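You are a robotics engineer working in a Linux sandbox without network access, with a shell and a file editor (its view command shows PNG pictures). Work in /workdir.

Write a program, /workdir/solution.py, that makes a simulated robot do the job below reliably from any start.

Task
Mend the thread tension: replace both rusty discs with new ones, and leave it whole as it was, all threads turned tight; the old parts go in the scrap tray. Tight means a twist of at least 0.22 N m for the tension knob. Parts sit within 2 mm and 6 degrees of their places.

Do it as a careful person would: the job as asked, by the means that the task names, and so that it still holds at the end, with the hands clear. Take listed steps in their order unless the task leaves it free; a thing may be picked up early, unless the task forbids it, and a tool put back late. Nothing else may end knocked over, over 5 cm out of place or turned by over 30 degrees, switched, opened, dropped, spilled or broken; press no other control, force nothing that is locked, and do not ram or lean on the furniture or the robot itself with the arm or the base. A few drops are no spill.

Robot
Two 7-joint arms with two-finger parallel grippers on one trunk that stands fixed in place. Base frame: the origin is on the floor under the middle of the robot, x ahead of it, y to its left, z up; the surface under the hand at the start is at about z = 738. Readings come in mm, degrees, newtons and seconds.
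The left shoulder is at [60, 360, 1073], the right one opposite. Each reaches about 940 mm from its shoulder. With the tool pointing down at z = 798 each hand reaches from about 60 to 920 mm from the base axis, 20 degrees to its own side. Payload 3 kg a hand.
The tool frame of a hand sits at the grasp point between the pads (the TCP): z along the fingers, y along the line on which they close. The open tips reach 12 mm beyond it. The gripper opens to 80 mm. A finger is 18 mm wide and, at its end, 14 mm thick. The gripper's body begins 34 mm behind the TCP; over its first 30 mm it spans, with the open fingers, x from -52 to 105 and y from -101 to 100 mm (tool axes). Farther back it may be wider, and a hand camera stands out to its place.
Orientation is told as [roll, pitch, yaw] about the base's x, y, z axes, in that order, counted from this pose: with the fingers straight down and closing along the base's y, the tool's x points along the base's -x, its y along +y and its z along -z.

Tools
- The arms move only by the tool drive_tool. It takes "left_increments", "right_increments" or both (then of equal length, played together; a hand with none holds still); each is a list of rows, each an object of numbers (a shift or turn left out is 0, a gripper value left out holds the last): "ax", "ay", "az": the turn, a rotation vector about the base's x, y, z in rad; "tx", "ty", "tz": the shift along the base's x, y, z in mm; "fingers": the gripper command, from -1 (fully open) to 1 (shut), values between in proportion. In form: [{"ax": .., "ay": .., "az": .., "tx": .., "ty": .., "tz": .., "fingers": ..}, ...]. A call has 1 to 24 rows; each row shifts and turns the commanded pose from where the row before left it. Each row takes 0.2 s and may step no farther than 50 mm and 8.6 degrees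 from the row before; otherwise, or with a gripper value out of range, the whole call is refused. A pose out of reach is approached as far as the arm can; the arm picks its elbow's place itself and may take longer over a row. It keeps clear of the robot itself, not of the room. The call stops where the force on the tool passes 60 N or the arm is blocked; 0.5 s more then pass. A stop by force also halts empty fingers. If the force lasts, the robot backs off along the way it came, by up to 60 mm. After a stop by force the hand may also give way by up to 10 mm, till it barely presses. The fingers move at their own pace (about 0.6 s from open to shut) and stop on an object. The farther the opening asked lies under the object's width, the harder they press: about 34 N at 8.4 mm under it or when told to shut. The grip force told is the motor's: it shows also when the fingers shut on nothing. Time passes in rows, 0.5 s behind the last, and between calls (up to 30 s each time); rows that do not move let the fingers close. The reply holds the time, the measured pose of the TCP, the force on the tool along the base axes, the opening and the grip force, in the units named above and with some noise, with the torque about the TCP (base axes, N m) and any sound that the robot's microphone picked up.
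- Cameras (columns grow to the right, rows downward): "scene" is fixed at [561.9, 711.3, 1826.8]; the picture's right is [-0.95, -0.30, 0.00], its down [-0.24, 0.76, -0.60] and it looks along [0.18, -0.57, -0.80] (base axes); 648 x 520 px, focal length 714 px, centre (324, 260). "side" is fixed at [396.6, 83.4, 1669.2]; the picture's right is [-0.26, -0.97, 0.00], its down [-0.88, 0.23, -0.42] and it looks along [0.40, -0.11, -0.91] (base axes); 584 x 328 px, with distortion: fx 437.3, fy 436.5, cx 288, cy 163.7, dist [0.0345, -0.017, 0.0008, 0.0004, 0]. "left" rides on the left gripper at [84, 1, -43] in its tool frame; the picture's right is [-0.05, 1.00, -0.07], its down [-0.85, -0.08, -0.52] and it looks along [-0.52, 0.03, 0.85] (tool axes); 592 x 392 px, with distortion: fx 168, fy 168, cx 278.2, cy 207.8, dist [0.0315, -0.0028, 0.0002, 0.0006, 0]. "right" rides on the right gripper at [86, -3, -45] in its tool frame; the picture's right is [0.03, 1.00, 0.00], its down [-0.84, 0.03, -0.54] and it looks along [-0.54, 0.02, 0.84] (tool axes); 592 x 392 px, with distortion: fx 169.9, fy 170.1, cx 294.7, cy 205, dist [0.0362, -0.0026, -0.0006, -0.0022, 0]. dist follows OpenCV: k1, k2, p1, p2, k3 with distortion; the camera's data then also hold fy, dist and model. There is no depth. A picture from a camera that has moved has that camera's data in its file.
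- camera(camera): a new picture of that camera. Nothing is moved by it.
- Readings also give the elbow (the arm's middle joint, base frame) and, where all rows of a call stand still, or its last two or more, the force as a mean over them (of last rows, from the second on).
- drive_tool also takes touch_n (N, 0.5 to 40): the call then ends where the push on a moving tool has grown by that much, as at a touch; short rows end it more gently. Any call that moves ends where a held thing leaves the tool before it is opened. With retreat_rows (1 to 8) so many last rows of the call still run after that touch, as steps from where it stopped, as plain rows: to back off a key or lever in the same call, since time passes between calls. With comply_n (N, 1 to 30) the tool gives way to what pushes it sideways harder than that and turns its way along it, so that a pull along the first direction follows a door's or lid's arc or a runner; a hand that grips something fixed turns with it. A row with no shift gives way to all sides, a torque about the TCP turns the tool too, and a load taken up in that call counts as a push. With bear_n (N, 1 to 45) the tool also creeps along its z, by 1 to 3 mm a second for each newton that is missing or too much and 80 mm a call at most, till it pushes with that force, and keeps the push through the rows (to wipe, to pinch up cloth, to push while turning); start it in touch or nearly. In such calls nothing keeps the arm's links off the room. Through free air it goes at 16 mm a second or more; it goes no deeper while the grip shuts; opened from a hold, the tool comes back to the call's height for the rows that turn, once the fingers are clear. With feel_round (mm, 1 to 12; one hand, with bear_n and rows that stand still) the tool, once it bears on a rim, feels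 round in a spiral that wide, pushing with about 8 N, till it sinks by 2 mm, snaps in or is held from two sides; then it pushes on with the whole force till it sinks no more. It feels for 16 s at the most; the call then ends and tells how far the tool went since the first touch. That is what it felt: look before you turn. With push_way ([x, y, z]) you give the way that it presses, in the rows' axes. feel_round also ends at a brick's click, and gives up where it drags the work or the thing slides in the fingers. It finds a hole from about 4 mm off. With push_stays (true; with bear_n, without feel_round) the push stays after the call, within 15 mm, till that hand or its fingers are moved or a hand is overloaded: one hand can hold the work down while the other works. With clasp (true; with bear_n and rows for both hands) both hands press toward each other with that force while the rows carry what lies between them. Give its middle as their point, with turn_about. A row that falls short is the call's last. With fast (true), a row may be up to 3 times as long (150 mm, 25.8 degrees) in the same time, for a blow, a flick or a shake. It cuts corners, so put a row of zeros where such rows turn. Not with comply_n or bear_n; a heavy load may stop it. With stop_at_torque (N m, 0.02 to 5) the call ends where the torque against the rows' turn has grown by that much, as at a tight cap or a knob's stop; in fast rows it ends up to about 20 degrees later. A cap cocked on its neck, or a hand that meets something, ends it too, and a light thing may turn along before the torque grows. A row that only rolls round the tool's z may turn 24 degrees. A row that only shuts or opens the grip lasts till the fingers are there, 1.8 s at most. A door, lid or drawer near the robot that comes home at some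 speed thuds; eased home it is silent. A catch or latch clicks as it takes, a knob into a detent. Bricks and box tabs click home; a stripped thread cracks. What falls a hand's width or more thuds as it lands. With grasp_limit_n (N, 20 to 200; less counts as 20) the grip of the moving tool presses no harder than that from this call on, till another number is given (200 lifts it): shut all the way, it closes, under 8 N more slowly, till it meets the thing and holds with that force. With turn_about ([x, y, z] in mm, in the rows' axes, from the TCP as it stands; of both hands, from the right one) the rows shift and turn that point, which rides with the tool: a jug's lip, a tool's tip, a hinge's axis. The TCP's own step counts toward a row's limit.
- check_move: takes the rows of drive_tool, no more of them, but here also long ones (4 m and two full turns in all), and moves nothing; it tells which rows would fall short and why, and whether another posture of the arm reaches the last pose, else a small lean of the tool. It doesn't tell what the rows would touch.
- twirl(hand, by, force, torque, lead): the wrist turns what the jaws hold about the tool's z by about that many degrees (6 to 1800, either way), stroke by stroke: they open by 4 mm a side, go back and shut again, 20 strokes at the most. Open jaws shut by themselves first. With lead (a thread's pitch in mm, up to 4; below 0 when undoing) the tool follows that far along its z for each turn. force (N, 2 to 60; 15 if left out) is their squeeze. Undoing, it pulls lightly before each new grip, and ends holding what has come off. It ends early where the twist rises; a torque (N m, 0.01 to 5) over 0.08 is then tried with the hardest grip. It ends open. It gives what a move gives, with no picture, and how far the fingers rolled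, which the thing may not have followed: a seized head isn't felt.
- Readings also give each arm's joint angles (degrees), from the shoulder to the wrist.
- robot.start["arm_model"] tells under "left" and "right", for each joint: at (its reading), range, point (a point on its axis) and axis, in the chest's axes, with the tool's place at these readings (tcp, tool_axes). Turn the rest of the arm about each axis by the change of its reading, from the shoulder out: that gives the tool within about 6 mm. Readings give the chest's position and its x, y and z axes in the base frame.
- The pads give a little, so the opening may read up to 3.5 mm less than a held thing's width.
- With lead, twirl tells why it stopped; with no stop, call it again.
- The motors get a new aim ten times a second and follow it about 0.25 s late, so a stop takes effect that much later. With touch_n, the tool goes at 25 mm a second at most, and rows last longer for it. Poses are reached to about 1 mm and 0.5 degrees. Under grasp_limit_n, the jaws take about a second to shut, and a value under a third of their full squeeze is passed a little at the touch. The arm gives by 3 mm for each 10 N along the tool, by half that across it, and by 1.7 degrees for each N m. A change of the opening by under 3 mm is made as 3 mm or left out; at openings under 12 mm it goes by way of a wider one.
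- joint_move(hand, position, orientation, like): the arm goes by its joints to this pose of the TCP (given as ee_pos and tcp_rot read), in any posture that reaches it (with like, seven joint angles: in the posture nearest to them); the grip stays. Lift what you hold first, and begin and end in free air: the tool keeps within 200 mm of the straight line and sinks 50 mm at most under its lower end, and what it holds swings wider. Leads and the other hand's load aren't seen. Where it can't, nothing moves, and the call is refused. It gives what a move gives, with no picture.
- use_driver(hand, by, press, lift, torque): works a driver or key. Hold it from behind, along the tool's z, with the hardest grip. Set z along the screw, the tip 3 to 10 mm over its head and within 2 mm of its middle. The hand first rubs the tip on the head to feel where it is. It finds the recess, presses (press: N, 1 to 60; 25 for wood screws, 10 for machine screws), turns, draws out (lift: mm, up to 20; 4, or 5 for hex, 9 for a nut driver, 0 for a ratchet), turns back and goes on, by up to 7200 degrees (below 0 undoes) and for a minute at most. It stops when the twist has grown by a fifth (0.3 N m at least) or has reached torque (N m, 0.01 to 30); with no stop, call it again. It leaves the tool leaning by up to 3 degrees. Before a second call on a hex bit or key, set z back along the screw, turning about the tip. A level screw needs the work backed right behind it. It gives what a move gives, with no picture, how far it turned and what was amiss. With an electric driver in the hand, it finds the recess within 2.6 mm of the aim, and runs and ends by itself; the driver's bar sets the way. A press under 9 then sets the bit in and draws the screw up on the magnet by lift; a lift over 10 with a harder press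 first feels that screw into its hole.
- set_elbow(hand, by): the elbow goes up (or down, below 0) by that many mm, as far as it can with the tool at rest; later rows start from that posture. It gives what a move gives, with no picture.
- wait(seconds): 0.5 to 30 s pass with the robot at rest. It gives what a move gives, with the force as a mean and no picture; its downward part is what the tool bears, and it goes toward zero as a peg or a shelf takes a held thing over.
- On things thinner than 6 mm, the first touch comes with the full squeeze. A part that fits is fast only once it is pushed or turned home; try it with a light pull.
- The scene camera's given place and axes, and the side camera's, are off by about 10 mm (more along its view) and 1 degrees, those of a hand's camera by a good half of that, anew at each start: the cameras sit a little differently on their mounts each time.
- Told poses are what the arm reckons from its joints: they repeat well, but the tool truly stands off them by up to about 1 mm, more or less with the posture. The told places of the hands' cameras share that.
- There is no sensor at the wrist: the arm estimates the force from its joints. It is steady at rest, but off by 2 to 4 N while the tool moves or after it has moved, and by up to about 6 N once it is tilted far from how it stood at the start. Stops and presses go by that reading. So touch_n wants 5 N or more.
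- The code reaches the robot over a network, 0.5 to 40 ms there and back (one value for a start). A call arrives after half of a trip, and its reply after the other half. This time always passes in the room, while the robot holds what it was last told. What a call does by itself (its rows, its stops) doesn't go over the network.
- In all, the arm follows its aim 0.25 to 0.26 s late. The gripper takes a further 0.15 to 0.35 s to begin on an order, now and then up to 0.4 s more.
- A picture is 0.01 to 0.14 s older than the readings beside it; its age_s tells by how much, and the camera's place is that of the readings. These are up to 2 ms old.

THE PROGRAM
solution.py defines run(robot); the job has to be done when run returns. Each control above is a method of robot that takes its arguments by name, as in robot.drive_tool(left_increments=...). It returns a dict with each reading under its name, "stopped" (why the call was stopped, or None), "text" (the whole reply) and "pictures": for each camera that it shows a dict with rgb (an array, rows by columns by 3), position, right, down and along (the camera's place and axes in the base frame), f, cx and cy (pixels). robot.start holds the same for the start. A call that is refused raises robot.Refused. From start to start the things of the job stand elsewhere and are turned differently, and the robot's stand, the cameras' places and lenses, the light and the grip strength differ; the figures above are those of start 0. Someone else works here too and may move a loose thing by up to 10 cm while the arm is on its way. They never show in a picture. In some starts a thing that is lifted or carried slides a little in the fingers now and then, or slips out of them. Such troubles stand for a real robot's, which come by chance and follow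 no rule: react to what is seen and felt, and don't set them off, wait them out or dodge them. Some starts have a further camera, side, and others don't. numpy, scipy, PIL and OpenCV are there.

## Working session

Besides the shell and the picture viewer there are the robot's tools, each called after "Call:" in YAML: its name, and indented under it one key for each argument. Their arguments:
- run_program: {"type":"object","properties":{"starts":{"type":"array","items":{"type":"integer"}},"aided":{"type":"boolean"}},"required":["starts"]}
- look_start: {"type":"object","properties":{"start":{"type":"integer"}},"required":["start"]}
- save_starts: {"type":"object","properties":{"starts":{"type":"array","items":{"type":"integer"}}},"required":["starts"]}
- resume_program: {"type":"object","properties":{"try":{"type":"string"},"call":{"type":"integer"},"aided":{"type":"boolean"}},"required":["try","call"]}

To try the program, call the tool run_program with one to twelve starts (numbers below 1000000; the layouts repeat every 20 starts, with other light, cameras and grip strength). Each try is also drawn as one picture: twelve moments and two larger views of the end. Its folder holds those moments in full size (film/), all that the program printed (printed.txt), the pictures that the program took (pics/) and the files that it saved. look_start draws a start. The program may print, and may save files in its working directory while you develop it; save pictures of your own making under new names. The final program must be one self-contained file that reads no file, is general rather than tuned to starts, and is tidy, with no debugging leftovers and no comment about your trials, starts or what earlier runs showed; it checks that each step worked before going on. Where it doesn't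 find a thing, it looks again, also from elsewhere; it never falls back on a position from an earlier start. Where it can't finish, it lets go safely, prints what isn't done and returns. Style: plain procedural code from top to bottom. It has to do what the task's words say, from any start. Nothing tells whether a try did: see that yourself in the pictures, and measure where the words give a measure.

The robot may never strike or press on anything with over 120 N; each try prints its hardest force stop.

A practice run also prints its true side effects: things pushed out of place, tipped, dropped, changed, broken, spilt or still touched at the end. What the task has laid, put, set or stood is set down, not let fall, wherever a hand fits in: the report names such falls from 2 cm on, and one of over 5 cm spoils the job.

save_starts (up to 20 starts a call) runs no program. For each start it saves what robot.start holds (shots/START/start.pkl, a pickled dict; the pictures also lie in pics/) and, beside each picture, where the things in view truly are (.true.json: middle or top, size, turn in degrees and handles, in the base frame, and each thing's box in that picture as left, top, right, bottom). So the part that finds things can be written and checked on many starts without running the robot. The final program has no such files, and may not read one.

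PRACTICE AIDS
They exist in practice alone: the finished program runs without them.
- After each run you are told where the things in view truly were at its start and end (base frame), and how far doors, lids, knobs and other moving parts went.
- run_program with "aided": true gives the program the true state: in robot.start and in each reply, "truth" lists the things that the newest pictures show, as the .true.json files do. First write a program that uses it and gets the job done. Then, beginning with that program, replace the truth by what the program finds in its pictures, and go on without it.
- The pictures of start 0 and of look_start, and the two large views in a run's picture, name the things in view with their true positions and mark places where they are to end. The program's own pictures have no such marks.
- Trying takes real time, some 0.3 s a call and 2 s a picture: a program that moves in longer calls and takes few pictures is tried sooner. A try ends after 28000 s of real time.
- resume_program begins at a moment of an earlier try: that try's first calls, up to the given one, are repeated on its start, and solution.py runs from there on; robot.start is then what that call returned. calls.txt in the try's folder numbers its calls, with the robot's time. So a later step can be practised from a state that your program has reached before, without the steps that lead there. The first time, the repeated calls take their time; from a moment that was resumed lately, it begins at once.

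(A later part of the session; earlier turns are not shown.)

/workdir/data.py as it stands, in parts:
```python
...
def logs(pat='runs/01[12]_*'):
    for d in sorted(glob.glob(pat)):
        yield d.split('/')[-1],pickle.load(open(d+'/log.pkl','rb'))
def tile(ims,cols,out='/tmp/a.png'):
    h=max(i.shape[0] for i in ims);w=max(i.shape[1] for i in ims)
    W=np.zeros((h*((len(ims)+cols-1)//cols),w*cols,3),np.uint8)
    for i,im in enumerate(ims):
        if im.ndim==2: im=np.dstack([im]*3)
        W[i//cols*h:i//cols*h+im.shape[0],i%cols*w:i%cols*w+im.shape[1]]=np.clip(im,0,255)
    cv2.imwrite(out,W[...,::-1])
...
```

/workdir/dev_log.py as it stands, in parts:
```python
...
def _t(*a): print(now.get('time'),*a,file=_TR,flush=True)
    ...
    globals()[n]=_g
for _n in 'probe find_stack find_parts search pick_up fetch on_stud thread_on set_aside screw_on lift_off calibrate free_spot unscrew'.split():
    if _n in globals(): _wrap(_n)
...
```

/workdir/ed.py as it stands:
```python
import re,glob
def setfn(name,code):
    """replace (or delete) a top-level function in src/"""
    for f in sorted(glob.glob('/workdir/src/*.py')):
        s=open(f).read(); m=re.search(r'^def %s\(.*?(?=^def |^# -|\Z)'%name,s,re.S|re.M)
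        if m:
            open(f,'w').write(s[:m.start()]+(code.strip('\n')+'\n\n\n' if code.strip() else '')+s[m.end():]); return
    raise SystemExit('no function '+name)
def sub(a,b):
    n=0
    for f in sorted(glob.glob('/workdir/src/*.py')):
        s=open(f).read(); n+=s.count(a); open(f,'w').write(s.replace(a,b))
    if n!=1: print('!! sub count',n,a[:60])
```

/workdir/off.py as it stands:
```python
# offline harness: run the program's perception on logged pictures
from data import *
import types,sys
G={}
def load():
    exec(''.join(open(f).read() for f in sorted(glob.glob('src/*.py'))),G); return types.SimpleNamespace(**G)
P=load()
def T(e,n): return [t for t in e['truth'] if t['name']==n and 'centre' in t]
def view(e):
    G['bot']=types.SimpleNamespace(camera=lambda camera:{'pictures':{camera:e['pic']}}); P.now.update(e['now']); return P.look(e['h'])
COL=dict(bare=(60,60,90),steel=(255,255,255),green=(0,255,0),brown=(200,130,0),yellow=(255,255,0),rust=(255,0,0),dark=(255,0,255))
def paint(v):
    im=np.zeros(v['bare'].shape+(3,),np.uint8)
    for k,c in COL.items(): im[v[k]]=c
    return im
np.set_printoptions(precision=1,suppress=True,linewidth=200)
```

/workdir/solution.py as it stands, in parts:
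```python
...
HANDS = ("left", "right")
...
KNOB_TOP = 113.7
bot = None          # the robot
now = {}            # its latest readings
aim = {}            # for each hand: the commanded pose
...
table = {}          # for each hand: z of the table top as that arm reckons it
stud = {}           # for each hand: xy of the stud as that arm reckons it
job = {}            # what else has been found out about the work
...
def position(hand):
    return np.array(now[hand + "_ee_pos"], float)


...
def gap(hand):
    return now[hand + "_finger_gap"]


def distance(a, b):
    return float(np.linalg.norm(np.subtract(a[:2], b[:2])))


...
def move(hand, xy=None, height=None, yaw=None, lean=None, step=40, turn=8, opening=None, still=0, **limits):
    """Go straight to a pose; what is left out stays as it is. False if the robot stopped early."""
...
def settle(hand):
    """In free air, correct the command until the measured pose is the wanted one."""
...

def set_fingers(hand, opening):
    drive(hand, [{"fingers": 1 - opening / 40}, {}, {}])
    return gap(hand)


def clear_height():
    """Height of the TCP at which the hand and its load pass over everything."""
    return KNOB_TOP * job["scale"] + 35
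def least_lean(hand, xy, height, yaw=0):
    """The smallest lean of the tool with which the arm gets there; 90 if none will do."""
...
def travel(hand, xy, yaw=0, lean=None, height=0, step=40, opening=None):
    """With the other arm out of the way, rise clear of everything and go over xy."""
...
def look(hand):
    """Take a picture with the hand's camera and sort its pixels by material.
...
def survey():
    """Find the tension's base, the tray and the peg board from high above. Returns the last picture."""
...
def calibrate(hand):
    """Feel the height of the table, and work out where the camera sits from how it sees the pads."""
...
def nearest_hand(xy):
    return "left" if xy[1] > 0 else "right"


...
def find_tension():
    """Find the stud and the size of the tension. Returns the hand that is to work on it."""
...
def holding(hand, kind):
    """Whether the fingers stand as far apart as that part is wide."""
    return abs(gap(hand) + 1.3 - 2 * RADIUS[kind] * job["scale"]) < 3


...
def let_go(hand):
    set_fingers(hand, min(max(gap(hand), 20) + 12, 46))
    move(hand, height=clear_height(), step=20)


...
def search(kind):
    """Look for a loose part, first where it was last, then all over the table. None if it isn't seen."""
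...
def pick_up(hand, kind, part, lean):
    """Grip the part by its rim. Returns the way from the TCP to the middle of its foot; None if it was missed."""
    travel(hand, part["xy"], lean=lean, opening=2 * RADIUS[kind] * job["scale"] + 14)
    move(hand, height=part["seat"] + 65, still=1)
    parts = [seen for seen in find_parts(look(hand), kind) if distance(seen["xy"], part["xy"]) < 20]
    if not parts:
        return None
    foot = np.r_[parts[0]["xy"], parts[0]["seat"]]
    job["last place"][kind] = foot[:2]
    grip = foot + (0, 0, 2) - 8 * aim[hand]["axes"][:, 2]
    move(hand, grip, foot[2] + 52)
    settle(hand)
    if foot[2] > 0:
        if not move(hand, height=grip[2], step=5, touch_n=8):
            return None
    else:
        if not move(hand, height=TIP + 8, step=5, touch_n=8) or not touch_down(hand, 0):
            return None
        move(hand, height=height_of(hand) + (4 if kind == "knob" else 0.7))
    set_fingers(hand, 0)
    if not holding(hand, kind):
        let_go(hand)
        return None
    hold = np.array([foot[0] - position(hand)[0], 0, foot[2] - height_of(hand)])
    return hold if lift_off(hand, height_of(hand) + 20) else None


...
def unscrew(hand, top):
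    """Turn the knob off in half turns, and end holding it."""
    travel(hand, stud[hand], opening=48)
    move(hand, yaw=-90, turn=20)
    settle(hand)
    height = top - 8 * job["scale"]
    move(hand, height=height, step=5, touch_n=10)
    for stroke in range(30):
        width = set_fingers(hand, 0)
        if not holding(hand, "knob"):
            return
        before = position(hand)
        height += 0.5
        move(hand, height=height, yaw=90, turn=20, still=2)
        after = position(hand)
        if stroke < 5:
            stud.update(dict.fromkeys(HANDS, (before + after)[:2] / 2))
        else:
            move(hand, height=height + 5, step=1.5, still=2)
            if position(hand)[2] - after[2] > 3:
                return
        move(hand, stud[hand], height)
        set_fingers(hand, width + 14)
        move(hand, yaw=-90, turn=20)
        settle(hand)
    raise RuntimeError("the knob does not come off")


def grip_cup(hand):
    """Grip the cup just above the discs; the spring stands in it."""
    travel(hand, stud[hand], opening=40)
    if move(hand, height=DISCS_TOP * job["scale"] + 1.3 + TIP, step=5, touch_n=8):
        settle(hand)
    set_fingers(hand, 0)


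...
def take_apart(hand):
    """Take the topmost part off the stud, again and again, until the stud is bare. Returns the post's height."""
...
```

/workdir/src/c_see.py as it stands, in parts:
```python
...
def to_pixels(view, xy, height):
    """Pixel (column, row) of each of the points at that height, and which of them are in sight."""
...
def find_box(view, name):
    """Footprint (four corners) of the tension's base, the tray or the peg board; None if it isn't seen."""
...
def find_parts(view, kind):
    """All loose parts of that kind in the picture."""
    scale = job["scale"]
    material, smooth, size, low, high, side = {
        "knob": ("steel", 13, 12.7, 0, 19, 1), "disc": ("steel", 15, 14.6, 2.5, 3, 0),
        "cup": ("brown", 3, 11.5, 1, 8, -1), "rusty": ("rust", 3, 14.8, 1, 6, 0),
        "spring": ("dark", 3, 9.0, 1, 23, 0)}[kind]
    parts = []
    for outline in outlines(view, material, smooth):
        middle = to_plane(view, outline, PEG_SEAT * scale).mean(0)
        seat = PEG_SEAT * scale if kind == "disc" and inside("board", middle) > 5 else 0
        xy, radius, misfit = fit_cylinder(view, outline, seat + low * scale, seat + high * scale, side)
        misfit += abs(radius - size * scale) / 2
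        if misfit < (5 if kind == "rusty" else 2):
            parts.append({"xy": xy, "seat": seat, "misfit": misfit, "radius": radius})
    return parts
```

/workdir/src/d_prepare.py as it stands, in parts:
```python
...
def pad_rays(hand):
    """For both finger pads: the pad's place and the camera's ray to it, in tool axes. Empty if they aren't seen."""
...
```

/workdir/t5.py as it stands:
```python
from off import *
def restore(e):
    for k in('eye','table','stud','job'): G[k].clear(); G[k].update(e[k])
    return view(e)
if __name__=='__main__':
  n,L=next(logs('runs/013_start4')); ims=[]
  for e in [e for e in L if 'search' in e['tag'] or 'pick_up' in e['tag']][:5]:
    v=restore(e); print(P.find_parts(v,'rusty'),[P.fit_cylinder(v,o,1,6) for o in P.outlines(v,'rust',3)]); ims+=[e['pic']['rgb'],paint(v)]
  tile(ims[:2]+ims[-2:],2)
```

View /tmp/a.png

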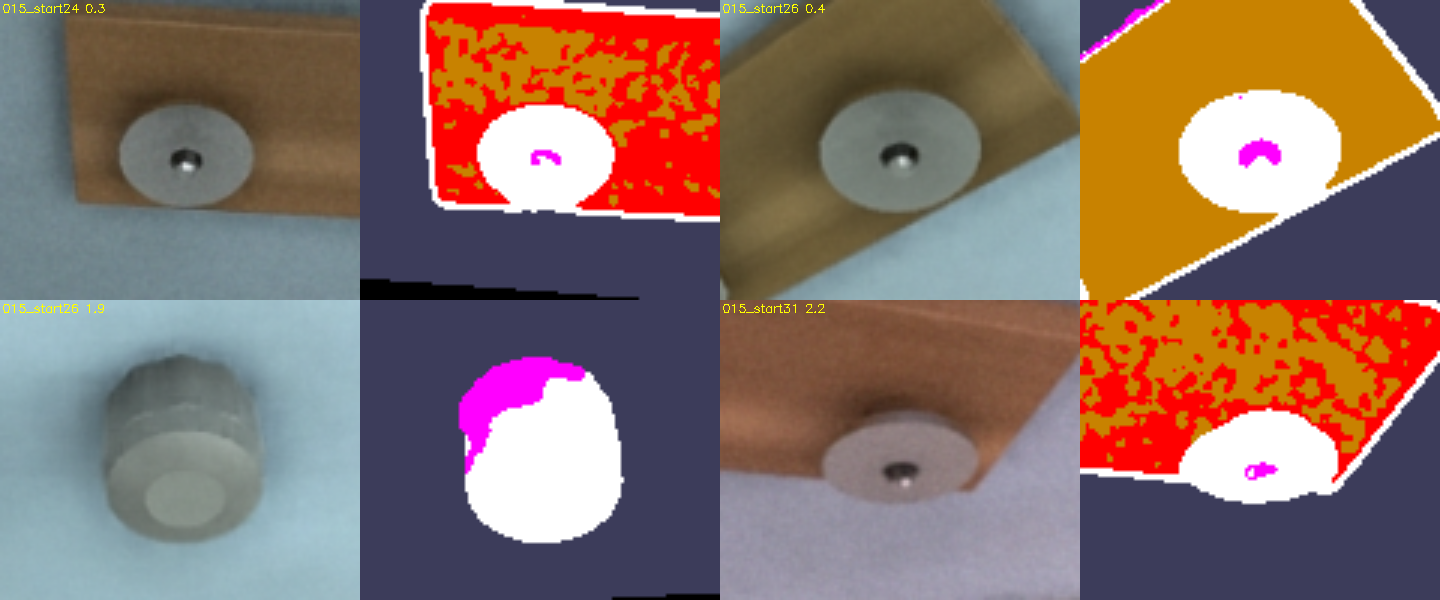

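```bash
cd /workdir && python3 - <<'E'
from ed import *
sub('("steel", 15, 14.6','("steel", 12, 14.6'); sub('("steel", 13, 12.7, 0, 19, 1)','("steel", 12, 12.7, 0, 20, 1)')
sub('height=part["seat"] + 65, still=1','height=part["seat"] + 70 + 2 * lean, still=1')
sub('travel(hand, stud[hand], opening=48)','travel(hand, stud[hand], lean=0, opening=48)')
sub('travel(hand, stud[hand], opening=40)','travel(hand, stud[hand], lean=0, opening=40)')
setfn('set_fingers','''
def set_fingers(hand, opening):
    for _ in range(2):
        if drive(hand, [{"fingers": 1 - opening / 40}, {}, {}]):
            break
    return gap(hand)
''')
setfn('screw_on','''
def turn_a_little(hand):
    """Turn on by four degrees and tell the torque at rest."""
    move(hand, yaw=aim[hand]["yaw"] - 4, still=2)
    return now[hand + "_torque"][2]


def tighten(hand):
    """Grip the knob and turn it in small steps, never back. True if it was felt to be tight."""
    idle = np.mean([turn_a_little(hand) for _ in range(4)])
    set_fingers(hand, 0)
    twists = [turn_a_little(hand) - idle]
    while len(twists) < 20:
        twists.append(turn_a_little(hand) - idle)
        if min(twists[-2:]) > 0.3 and np.mean(twists[-2:]) > 0.45:
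            return True
    return np.mean(twists[-10:]) > 0.28  # the fingers have been slipping round it


def screw_on(hand):
    """Run the knob down in half turns until it resists, then tighten it. True if it ended tight."""
    height = (KNOB_TOP - 8) * job["scale"]
    travel(hand, stud[hand], lean=0, opening=46)
    move(hand, height=height, step=5, touch_n=10)
    resists = tight = False
    for _ in range(26):
        move(hand, stud[hand], height, lean=0)
        move(hand, yaw=90, turn=20)
        settle(hand)
        if resists:
            resists, tight = False, tighten(hand)
        else:
            set_fingers(hand, 0)
            move(hand, height=height - 1.5)
            free = move(hand, height=height - 2, yaw=-90, turn=10, stop_at_torque=0.45)
            resists = not free or now[hand + "_torque"][2] > 0.28
        if tight or not holding(hand, "knob"):
            break
        set_fingers(hand, gap(hand) + 12)
    let_go(hand)
    return tight
''')
E
cat > dev_drop.py <<'E'
_rng=np.random.default_rng(); _todo=_DROPS[:]; _armed=[]
_carry=carry
def carry(hand,kind,xy,*a,**k):
    if kind in _todo and distance(position(hand),xy)>100 and _rng.random()<_CHANCE: _todo.remove(kind); _armed.append(kind)
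    return _carry(hand,kind,xy,*a,**k)
_drive0=drive
def drive(hand,rows,**lim):
    if _armed and sum(np.hypot(r.get('tx',0),r.get('ty',0)) for r in rows)>90:
        k=int(_rng.integers(0,max(1,len(rows)-2))); _t('* DROP',_armed.pop(),k,len(rows))
        rows=([dict(r) for r in rows]+[{} for _ in range(5)])[:min(24,k+5)]; rows[k]['fingers']=1-(gap(hand)+8)/40
        _drive0(hand,rows); _drive0(hand,[{'fingers':1},{}]); return False
    return _drive0(hand,rows,**lim)
E
cat > dev_gen.py <<'E'
def mend():
    job["overview"] = survey()
    for hand in HANDS: calibrate(hand)
    hand = find_tension(); take_apart(hand)
    job["last place"]["disc"] = job["board"].mean(0); p=search('disc'); h=nearest_hand(p['xy']); l=least_lean(h,p['xy'],30)
    pick_up(h,'disc',p,l); carry(h,'disc',stud[h],lean=min(25,max(l,least_lean(h,stud[h],100)))); seen={}
    x,y=job['base'].mean(0)
    for xy,z in (((x-120,y),240),((400,150),260),((400,-150),260)):
        h=nearest_hand(xy); travel(h,xy,height=z,opening=60); look(h)
        for t in _truth:
            if 'centre' in t and t['name'][:3] in('ten','spr','rus'): seen[str(t['centre'])]=t
    bot.camera('scene')
    for t in seen.values():
        c=np.array(t['centre']); h=nearest_hand(c); _t('* LANDED',t['name'],c[:2]-stud[h],round(t['foot_top_z'][0]-table[h]),t['tilt'])
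        if c[2]>700 and least_lean(h,c,100)<14 and c[0]<x+60:
            for yaw in (0,50):
                if t['name'][-4:]=='disc' and yaw: continue
                travel(h,c,yaw=yaw,opening=44); move(h,height=70 if distance(c,stud[h])>140 else 130,still=1); look(h)
E
(cat src/*.py dev_log.py; echo '_DROPS=["knob","cup","rusty","disc"];_CHANCE=1'; cat dev_drop.py dev_gen.py) > solution.py
```

```text
(no output)
```

Call:
run_program:
  starts: [22,25,27,32,34,36,38,23]
  aided: true

```text
start 22: the program ran to its end; ended at 311 s after 190 calls; force stops 0; side effects: tension old0 was dropped, not set down; picture: runs/016_start22/film.png
truly, at the start (base frame, mm): tension disc middle [789.0, -115.0, 752.0], turned 79.0 degrees; tension disc middle [771.0, -179.0, 752.0], turned 79.0 degrees; spring cup middle [713.0, 101.0, 800.0], turned -83.0 degrees; tension spring middle [713.0, 101.0, 812.0], turned -83.0 degrees; tension knob middle [713.0, 101.0, 836.0], turned -13.0 degrees; rusty disc middle [713.0, 101.0, 790.0], turned -83.0 degrees; rusty disc middle [713.0, 101.0, 794.0], turned -83.0 degrees; scrap tray top [683.0, 275.0, 735.0], turned -53.0 degrees; scrap tray middle [683.0, 275.0, 743.0], turned -53.0 degrees; peg board middle [780.0, -148.0, 744.0], turned -106.0 degrees
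truly, at the end (base frame, mm): tension disc middle [789.0, -115.0, 752.0], turned 79.0 degrees; tension disc middle [760.0, -138.0, 742.0], turned -48.0 degrees; spring cup middle [603.0, 101.0, 735.0], turned -84.0 degrees; tension spring middle [670.0, 55.0, 740.0], turned 5.0 degrees; tension knob middle [527.0, 197.0, 742.0], turned 169.0 degrees; rusty disc middle [714.0, 202.0, 735.0], turned -171.0 degrees; rusty disc middle [736.0, 194.0, 733.0], turned -177.0 degrees; scrap tray top [683.0, 276.0, 735.0], turned -53.0 degrees; scrap tray middle [683.0, 276.0, 743.0], turned -53.0 degrees

start 25: the program ran to its end; ended at 85 s after 60 calls; force stops 0; side effects: none; picture: runs/016_start25/film.png
truly, at the start (base frame, mm): tension disc middle [640.0, -269.0, 767.0], turned -65.0 degrees; tension disc middle [636.0, -335.0, 767.0], turned 93.0 degrees; spring cup middle [668.0, -106.0, 814.0], turned -96.0 degrees; tension spring middle [668.0, -106.0, 826.0], turned -96.0 degrees; tension knob middle [668.0, -106.0, 849.0], turned 157.0 degrees; rusty disc middle [668.0, -106.0, 804.0], turned -96.0 degrees; rusty disc middle [668.0, -106.0, 808.0], turned -96.0 degrees; scrap tray top [633.0, 74.0, 750.0], turned -112.0 degrees; peg board middle [638.0, -302.0, 759.0], turned -93.0 degrees; scrap tray middle [633.0, 74.0, 759.0], turned -112.0 degrees
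truly, at the end (base frame, mm): tension disc middle [640.0, -269.0, 767.0], turned -65.0 degrees; tension disc middle [636.0, -335.0, 767.0], turned 93.0 degrees; spring cup middle [668.0, -106.0, 814.0], turned -96.0 degrees; tension spring middle [668.0, -106.0, 826.0], turned -96.0 degrees; tension knob middle [668.0, -106.0, 849.0], turned 157.0 degrees; rusty disc middle [668.0, -106.0, 804.0], turned -96.0 degrees; rusty disc middle [668.0, -106.0, 808.0], turned -96.0 degrees; scrap tray top [633.0, 74.0, 750.0], turned -112.0 degrees; peg board middle [638.0, -302.0, 759.0], turned -93.0 degrees
Not done: the right hand could not be calibrated

start 27: the program ran to its end; ended at 269 s after 155 calls; force stops 0; side effects: tension old0 was dropped, not set down; picture: runs/016_start27/film.png
truly, at the start (base frame, mm): tension disc middle [723.0, 149.0, 757.0], turned -58.0 degrees; tension disc middle [697.0, 216.0, 757.0], turned 120.0 degrees; spring cup middle [742.0, -100.0, 809.0], turned -91.0 degrees; tension spring middle [742.0, -100.0, 822.0], turned -91.0 degrees; tension knob middle [742.0, -100.0, 848.0], turned -118.0 degrees; rusty disc middle [742.0, -100.0, 798.0], turned -91.0 degrees; rusty disc middle [742.0, -100.0, 802.0], turned -91.0 degrees; scrap tray top [626.0, -251.0, 738.0], turned 52.0 degrees; peg board middle [709.0, 182.0, 749.0], turned 111.0 degrees; scrap tray middle [626.0, -251.0, 747.0], turned 52.0 degrees
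truly, at the end (base frame, mm):

start 32: the program ran to its end; ended at 306 s after 192 calls; force stops 0; side effects: tension old0 was dropped, not set down; picture: runs/016_start32/film.png
truly, at the start (base frame, mm): tension disc middle [582.0, -275.0, 756.0], turned -78.0 degrees; tension disc middle [610.0, -338.0, 756.0], turned 131.0 degrees; spring cup middle [659.0, -76.0, 805.0], turned -94.0 degrees; tension spring middle [659.0, -76.0, 817.0], turned -94.0 degrees; tension knob middle [659.0, -76.0, 842.0], turned -48.0 degrees; rusty disc middle [659.0, -76.0, 795.0], turned -94.0 degrees; rusty disc middle [659.0, -76.0, 799.0], turned -94.0 degrees; scrap tray top [610.0, 116.0, 738.0], turned -132.0 degrees; scrap tray middle [610.0, 116.0, 746.0], turned -132.0 degrees; peg board middle [596.0, -306.0, 748.0], turned -66.0 degrees; leaflet middle [833.0, -22.0, 864.0], turned -93.0 degrees
truly, at the end (base frame, mm): tension disc middle [619.0, -181.0, 736.0], turned -78.0 degrees; tension disc middle [610.0, -338.0, 756.0], turned 131.0 degrees; spring cup middle [539.0, -76.0, 738.0], turned -94.0 degrees; tension spring middle [539.0, -76.0, 751.0], turned -94.0 degrees; tension knob middle [594.0, -75.0, 745.0], turned -125.0 degrees; rusty disc middle [626.0, 64.0, 759.0], turned -94.0 degrees; rusty disc middle [626.0, 65.0, 763.0], turned -94.0 degrees; scrap tray top [610.0, 116.0, 738.0], turned -132.0 degrees; peg board middle [596.0, -306.0, 748.0], turned -66.0 degrees

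start 34: the program ran to its end; ended at 25 s after 18 calls; force stops 0; side effects: none; picture: runs/016_start34/film.png
truly, at the start (base frame, mm): tension disc middle [590.0, -239.0, 761.0], turned -129.0 degrees; tension disc middle [556.0, -301.0, 761.0], turned 86.0 degrees; spring cup middle [616.0, 22.0, 813.0], turned -89.0 degrees; tension spring middle [616.0, 22.0, 825.0], turned -89.0 degrees; tension knob middle [616.0, 22.0, 852.0], turned 58.0 degrees; rusty disc middle [616.0, 22.0, 802.0], turned -89.0 degrees; rusty disc middle [616.0, 22.0, 806.0], turned -89.0 degrees; scrap tray top [482.0, 229.0, 742.0], turned -58.0 degrees; scrap tray middle [482.0, 229.0, 751.0], turned -58.0 degrees; peg board middle [573.0, -270.0, 753.0], turned -118.0 degrees; leaflet middle [820.0, -75.0, 881.0], turned -81.0 degrees
truly, at the end (base frame, mm): tension disc middle [590.0, -239.0, 761.0], turned -129.0 degrees; tension disc middle [556.0, -301.0, 761.0], turned 86.0 degrees; spring cup middle [616.0, 22.0, 813.0], turned -89.0 degrees; tension spring middle [616.0, 22.0, 825.0], turned -89.0 degrees; tension knob middle [616.0, 22.0, 852.0], turned 58.0 degrees; rusty disc middle [616.0, 22.0, 802.0], turned -89.0 degrees; rusty disc middle [616.0, 22.0, 806.0], turned -89.0 degrees; scrap tray top [482.0, 229.0, 742.0], turned -58.0 degrees; scrap tray middle [482.0, 229.0, 751.0], turned -58.0 degrees; peg board middle [573.0, -270.0, 753.0], turned -118.0 degrees
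Not done: the tension, the scrap tray or the peg board was not found

start 36: the program ran to its end; ended at 505 s after 269 calls; force stops 1, the hardest at 98 N; side effects: tension old0 was dropped, not set down; picture: runs/016_start36/film.png
truly, at the start (base frame, mm): tension disc middle [636.0, -126.0, 765.0], turned -87.0 degrees; tension disc middle [665.0, -189.0, 765.0], turned 127.0 degrees; spring cup middle [756.0, 4.0, 816.0], turned -100.0 degrees; tension spring middle [756.0, 4.0, 828.0], turned -100.0 degrees; tension knob middle [756.0, 4.0, 852.0], turned -100.0 degrees; rusty disc middle [756.0, 4.0, 805.0], turned -100.0 degrees; rusty disc middle [756.0, 4.0, 809.0], turned -100.0 degrees; scrap tray top [748.0, 223.0, 747.0], turned -70.0 degrees; peg board middle [650.0, -158.0, 758.0], turned -65.0 degrees; scrap tray middle [748.0, 223.0, 756.0], turned -70.0 degrees
truly, at the end (base frame, mm): tension disc middle [636.0, -126.0, 765.0], turned -87.0 degrees; tension disc middle [665.0, -189.0, 765.0], turned 127.0 degrees; spring cup middle [607.0, 5.0, 748.0], turned -100.0 degrees; tension spring middle [607.0, 5.0, 761.0], turned -100.0 degrees; tension knob middle [592.0, 77.0, 755.0], turned 6.0 degrees; rusty disc middle [754.0, 33.0, 792.0], turned -74.0 degrees; rusty disc middle [754.0, 33.0, 796.0], turned -74.0 degrees; scrap tray top [748.0, 223.0, 747.0], turned -70.0 degrees
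Not done: the stud could not be cleared

start 38: the program ran to its end; ended at 299 s after 188 calls; force stops 0; side effects: tension old1 was dropped, not set down; tension old0 was dropped, not set down; picture: runs/016_start38/film.png
truly, at the start (base frame, mm): tension disc middle [582.0, -224.0, 756.0], turned -52.0 degrees; tension disc middle [613.0, -292.0, 756.0], turned 96.0 degrees; spring cup middle [674.0, -66.0, 810.0], turned -84.0 degrees; tension spring middle [674.0, -66.0, 823.0], turned -84.0 degrees; tension knob middle [674.0, -66.0, 851.0], turned -146.0 degrees; rusty disc middle [674.0, -66.0, 798.0], turned -84.0 degrees; rusty disc middle [674.0, -66.0, 803.0], turned -84.0 degrees; scrap tray top [634.0, 147.0, 736.0], turned -104.0 degrees; scrap tray middle [634.0, 147.0, 744.0], turned -104.0 degrees; leaflet middle [899.0, -25.0, 859.0], turned -89.0 degrees; peg board middle [598.0, -258.0, 747.0], turned -65.0 degrees
truly, at the end (base frame, mm): tension disc middle [618.0, -170.0, 734.0], turned -51.0 degrees; tension disc middle [613.0, -292.0, 756.0], turned 96.0 degrees; spring cup middle [562.0, -66.0, 737.0], turned -84.0 degrees; tension spring middle [562.0, -66.0, 750.0], turned -84.0 degrees; tension knob middle [377.0, -88.0, 749.0], turned -46.0 degrees; rusty disc middle [651.0, 127.0, 741.0], turned 32.0 degrees; rusty disc middle [662.0, 150.0, 738.0], turned 56.0 degrees; scrap tray top [634.0, 147.0, 736.0], turned -104.0 degrees; peg board middle [598.0, -258.0, 747.0], turned -65.0 degrees

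start 23: the program ran to its end; ended at 334 s after 208 calls; force stops 0; side effects: tension old0 was dropped, not set down; picture: runs/016_start23/film.png
truly, at the start (base frame, mm): tension disc middle [697.0, -163.0, 759.0], turned -56.0 degrees; tension disc middle [747.0, -215.0, 759.0], turned -63.0 degrees; spring cup middle [728.0, 58.0, 811.0], turned -79.0 degrees; tension spring middle [728.0, 58.0, 824.0], turned -79.0 degrees; tension knob middle [728.0, 58.0, 849.0], turned -79.0 degrees; rusty disc middle [728.0, 58.0, 800.0], turned -79.0 degrees; rusty disc middle [728.0, 58.0, 804.0], turned -79.0 degrees; scrap tray top [590.0, 205.0, 740.0], turned -74.0 degrees; scrap tray middle [590.0, 205.0, 747.0], turned -74.0 degrees; peg board middle [722.0, -189.0, 750.0], turned -47.0 degrees
truly, at the end (base frame, mm): tension disc middle [705.0, -98.0, 738.0], turned -56.0 degrees; tension disc middle [747.0, -215.0, 759.0], turned -63.0 degrees; spring cup middle [558.0, 59.0, 740.0], turned -76.0 degrees; tension spring middle [598.0, 15.0, 746.0], turned -137.0 degrees; tension knob middle [671.0, 37.0, 752.0], turned 122.0 degrees; rusty disc middle [618.0, 170.0, 742.0], turned -87.0 degrees; rusty disc middle [571.0, 242.0, 742.0], turned -113.0 degrees; scrap tray top [590.0, 204.0, 740.0], turned -74.0 degrees; scrap tray middle [590.0, 204.0, 747.0], turned -74.0 degrees
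```

```bash
cd /workdir && for d in runs/016*; do echo $d $(grep -E "\* (LANDED)" $d/trace.txt | sed -E 's/.*LANDED (tension|spring) //; s/.*LANDED//; s/\.[0-9]? *\]/]/; s/\.[0-9]? / /; s/$/;/'); done | cut -c10-
cat > t6.py <<'E'
from t5 import *
ims=[]
for nm in('tension knob','spring cup','tension spring'):
 for n,L in logs('runs/016*'):
  for e in [e for e in L if e['tag']=='' and e['h']!='scene']:
    for t in T(e,nm):
      if P.distance(t['centre'],e['now'][e['h']+'_ee_pos'])<4:
        v=restore(e); u,w=P.to_pixels(v,np.array([t['centre'][:2]]),t['centre'][2]-P.table[e['h']])[0][0]
        c=lambda a:cv2.resize(cv2.getRectSubPix(a,(80,80),(float(u),float(w))),None,fx=2,fy=2); ims+=[lab(c(e['pic']['rgb']),n[9:]+nm[-6:]+str(t['tilt'])),c(paint(v))]
tile(ims,12)
E
python3 t6.py
```

```text
start22 disc [ 75 -216] 19 0; disc [ 46 -239] 9 180; cup [-110 0] 0 0; spring [-43 -46] -4 90; knob [-186 96] 0 180; rusty disc [ 0 101] -2 171; rusty disc [22 93] 0 180;
start23 disc [ -23 -156] 0 0; disc [ 18 -273] 21 0; cup [-170 0] 0 0; spring [-130 -43] -4 90; knob [-57 -21] -6 90; rusty disc [-110 111] 4 0; rusty disc [-157 183] 4 0;
start25
start27
start32 disc [ -40 -104] -1 0; disc [ -49 -261] 19 0; cup [-120 0] -1 0; spring [-120 0] 3 0; knob [-65 1] -1 0; rusty disc [-33 140] 23 0; rusty disc [-33 141] 27 0;
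start34
start36
start38 disc [ -56 -103] 0 0; disc [ -61 -225] 21 0; cup [-112 0] 0 0; spring [-112 0] 4 0; knob [-297 -21] -5 90; rusty disc [-23 193] 3 170; rusty disc [-12 216] 4 180;
```

View /tmp/a.png

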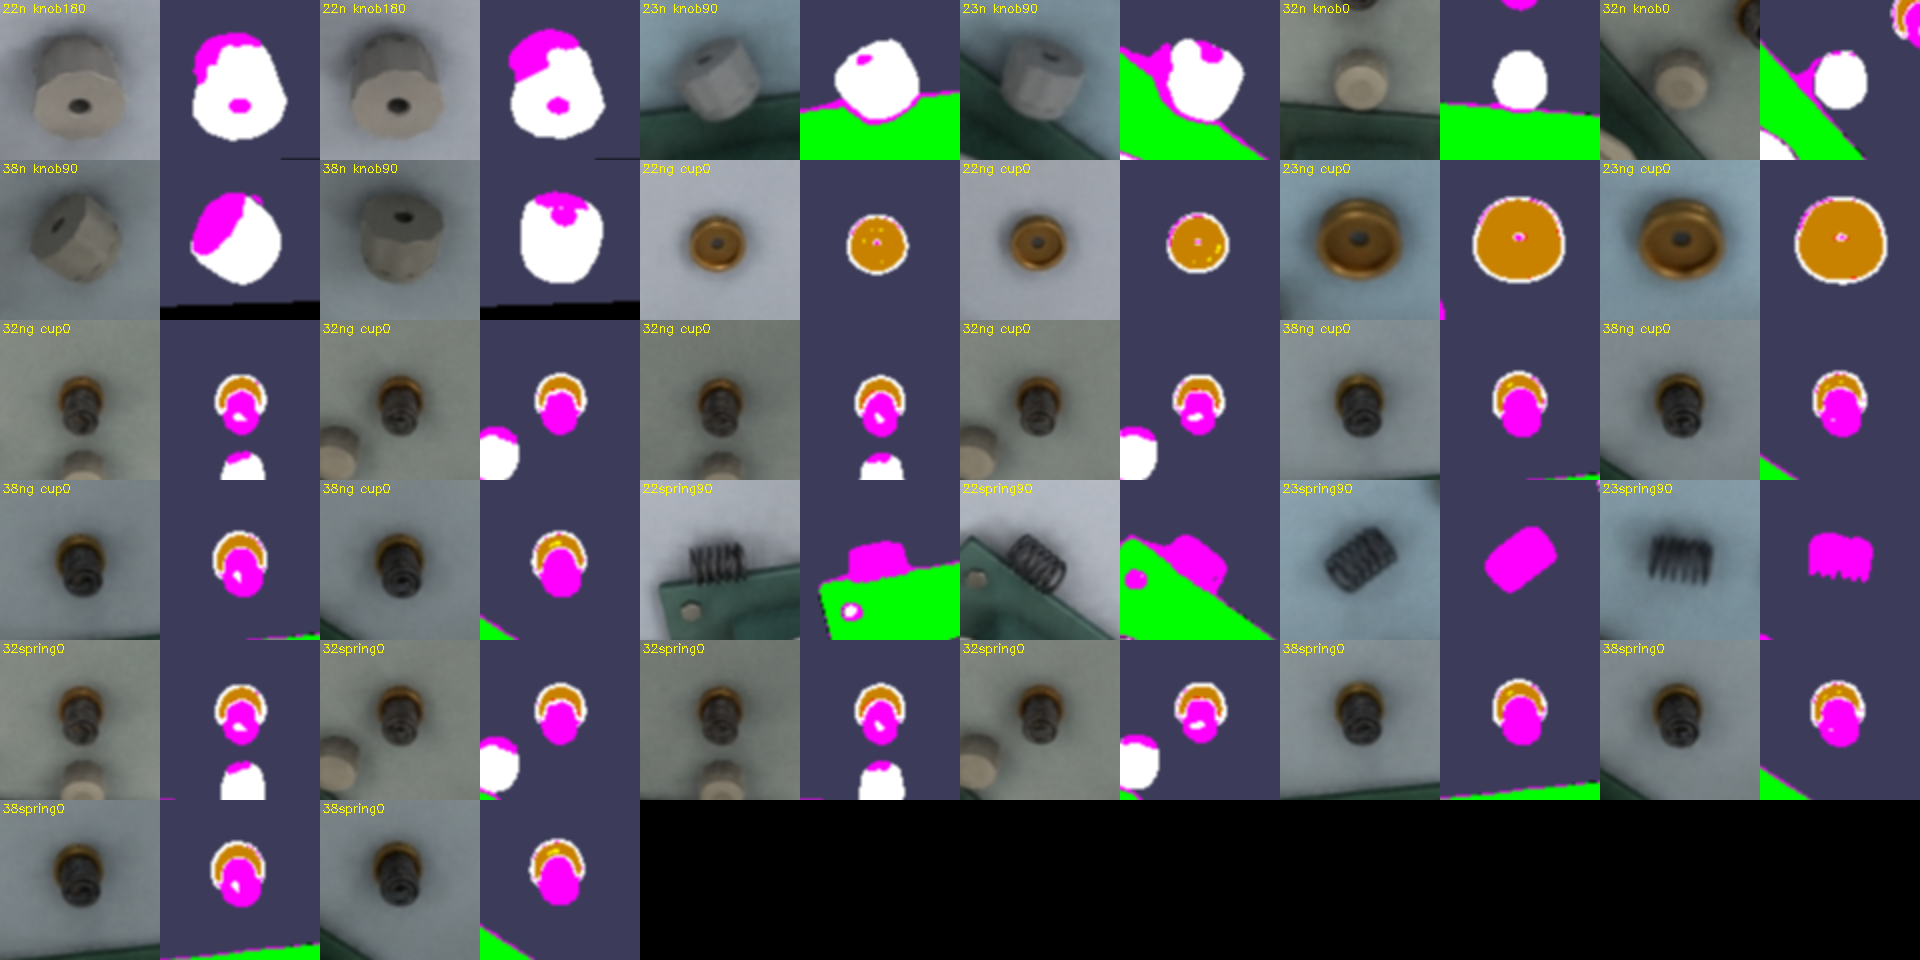

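```bash
cd /workdir && tail -12 runs/016_start27/trace.txt | cut -c1-200; grep -B5 -A1 "passed its limit" runs/016_start36/trace.txt | cut -c1-220; grep -E "\* (probe|find_stack)" runs/016_start36/trace.txt | sed -n 6,12p
cat > t6.py <<'E'
from t5 import *
ims=[]
n,L=next(logs('runs/016_start25'))
for e in [e for e in L if e['h']=='right'][:2]:
    v=restore(e); im=e['pic']['rgb'].copy(); im[v['light']<-.5,2]=255; ims.append(im); print(P.pad_rays('right'))
ims.append(e['pic']['rgb'])
n,L=next(logs('runs/016_start34'))
for e in L[:3]: ims.append(e['pic']['rgb'])
for e in L[:3]:
    v=restore(e); ims.append(paint(v)); print([P.find_box(v,k) is not None for k in('base','tray','board')])
tile(ims,3)
E
python3 t6.py
```

```text
256.3   r park<travel 11 [ 419.9 -450.3  299.9] e [-0.1 -0.3 -0.1] [0.1, 0.0, 0.1] F [0.6, 2.0, 0.2] Tz -0.19 g 60.4
259.0   l travel 11 [399.9 149.  260.2] e [-0.1 -1.   0.2] [0.1, -0.4, 0.2] F [-0.4, -0.2, 1.1] Tz -0.11 g 60.4
259.7   l settle<travel 1 [400.  149.1 260.3] e [ 0.  -0.9  0.3] [-0.3, -0.1, -0.3] F [-0.9, 0.2, 0.3] Tz -0.09 g 60.4
259.7 # pic 13 left 
260.4   l park<travel 1 [400.  149.1 260.3] e [ 0.  -0.9  0. ] [-0.3, -0.1, -0.3] F [-0.9, 0.3, 0.3] Tz -0.09 g 60.4
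263.3   l park<travel 8 [420.2 448.9 300.8] e [ 0.2 -1.1  0.8] [0.1, -0.1, 0.1] F [1.6, -0.3, 0.2] Tz -0.18 g 60.4
266.0   r travel 11 [ 399.9 -149.9  259.6] e [-0.1  0.1 -0.4] [-0.1, 0.1, 0.0] F [1.4, 1.0, -0.4] Tz -0.14 g 60.4
266.0 # pic 14 right 
266.0 # pic 15 scene 
266.7   r park 1 [ 400.  -150.   259.6] e [0. 0. 0.] [-0.1, 0.1, 0.0] F [1.3, 1.0, -0.3] Tz -0.14 g 60.4
268.8   r park 8 [ 419.6 -451.   300.1] e [-0.4 -1.   0.1] [0.2, 0.1, 0.0] F [1.8, 1.8, 0.1] Tz -0.12 g 60.4
268.8 * end {scale:1.10 knob top:125.30} {left:[ 88.6   8.4 -41.9] right:[ 87.2   4.2 -44.2]} {left:734.70 right:734.90} {right:[ 741.9 -100.1] left:[ 741.9 -100.1]}
304.2   l travel<take_apart 7 [755.8   5.4 155.3] e [-0.3  0.7 -0.3] [0.3, 0.2, -0.1] F [-0.4, 0.0, 0.2] Tz -0.07 g 59.9
304.2 # pic 10 left take_apart n_disc[636,-126,765] n_disc[665,-189,765] ng_cup[607,5,748] spring[607,5,761] n_knob[592,77,755] y_disc[755,33,792] y_disc[756,34,796] _board[650,-158,758] p_tray[748,223,756]
304.2 * find_stack ({view}, [756.1   4.8]) -> [749.6  31.8]
306.2   l travel<grip_discs<take_apart 7 [752.4   5.2 154.8] e [-0.2  0.5 -0.8] [0.1, -29.9, 0.1] F [1.6, 1.5, 3.5] Tz -0.07 g 42.9
310.3   l grip_discs<take_apart 18 [752.9   5.   69.8] e [0.3 0.2 3.9] [0.2, -30.0, 0.1] F [-0.3, 1.4, 8.6] Tz -0.09 g 42.9
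311.4   l set_fingers<grip_discs<take_apart 3 [752.7   4.7  69.7] e [ 0.1 -0.   3.8] [0.2, -30.2, -0.1] F [-4.0, 6.1, 5.0] Tz -0.45 g 17.8 STOP stopped in row 1 (left hand): the force on the tool passed its limit a
312.6   l set_fingers<grip_discs<take_apart 3 [752.7   4.7  69.7] e [ 0.1 -0.   3.8] [0.2, -30.2, -0.1] F [-3.3, 5.3, 4.7] Tz -0.22 g 17.8
206.1 * find_stack ({view}, [756.1   4.8]) -> [756.5   4.8]
231.8 * probe (left) -> 60.00
233.7 * find_stack ({view}, [756.1   4.8]) -> [748.1  45.9]
255.8 * probe (left) -> 60.10
257.7 * find_stack ({view}, [756.1   4.8]) -> [748.3  42.3]
278.8 * probe (left) -> 71.10
280.7 * find_stack ({view}, [756.1   4.8]) -> [749.7  31.7]
[]
[]
[True, False, True]
[True, False, True]
[True, False, True]
```

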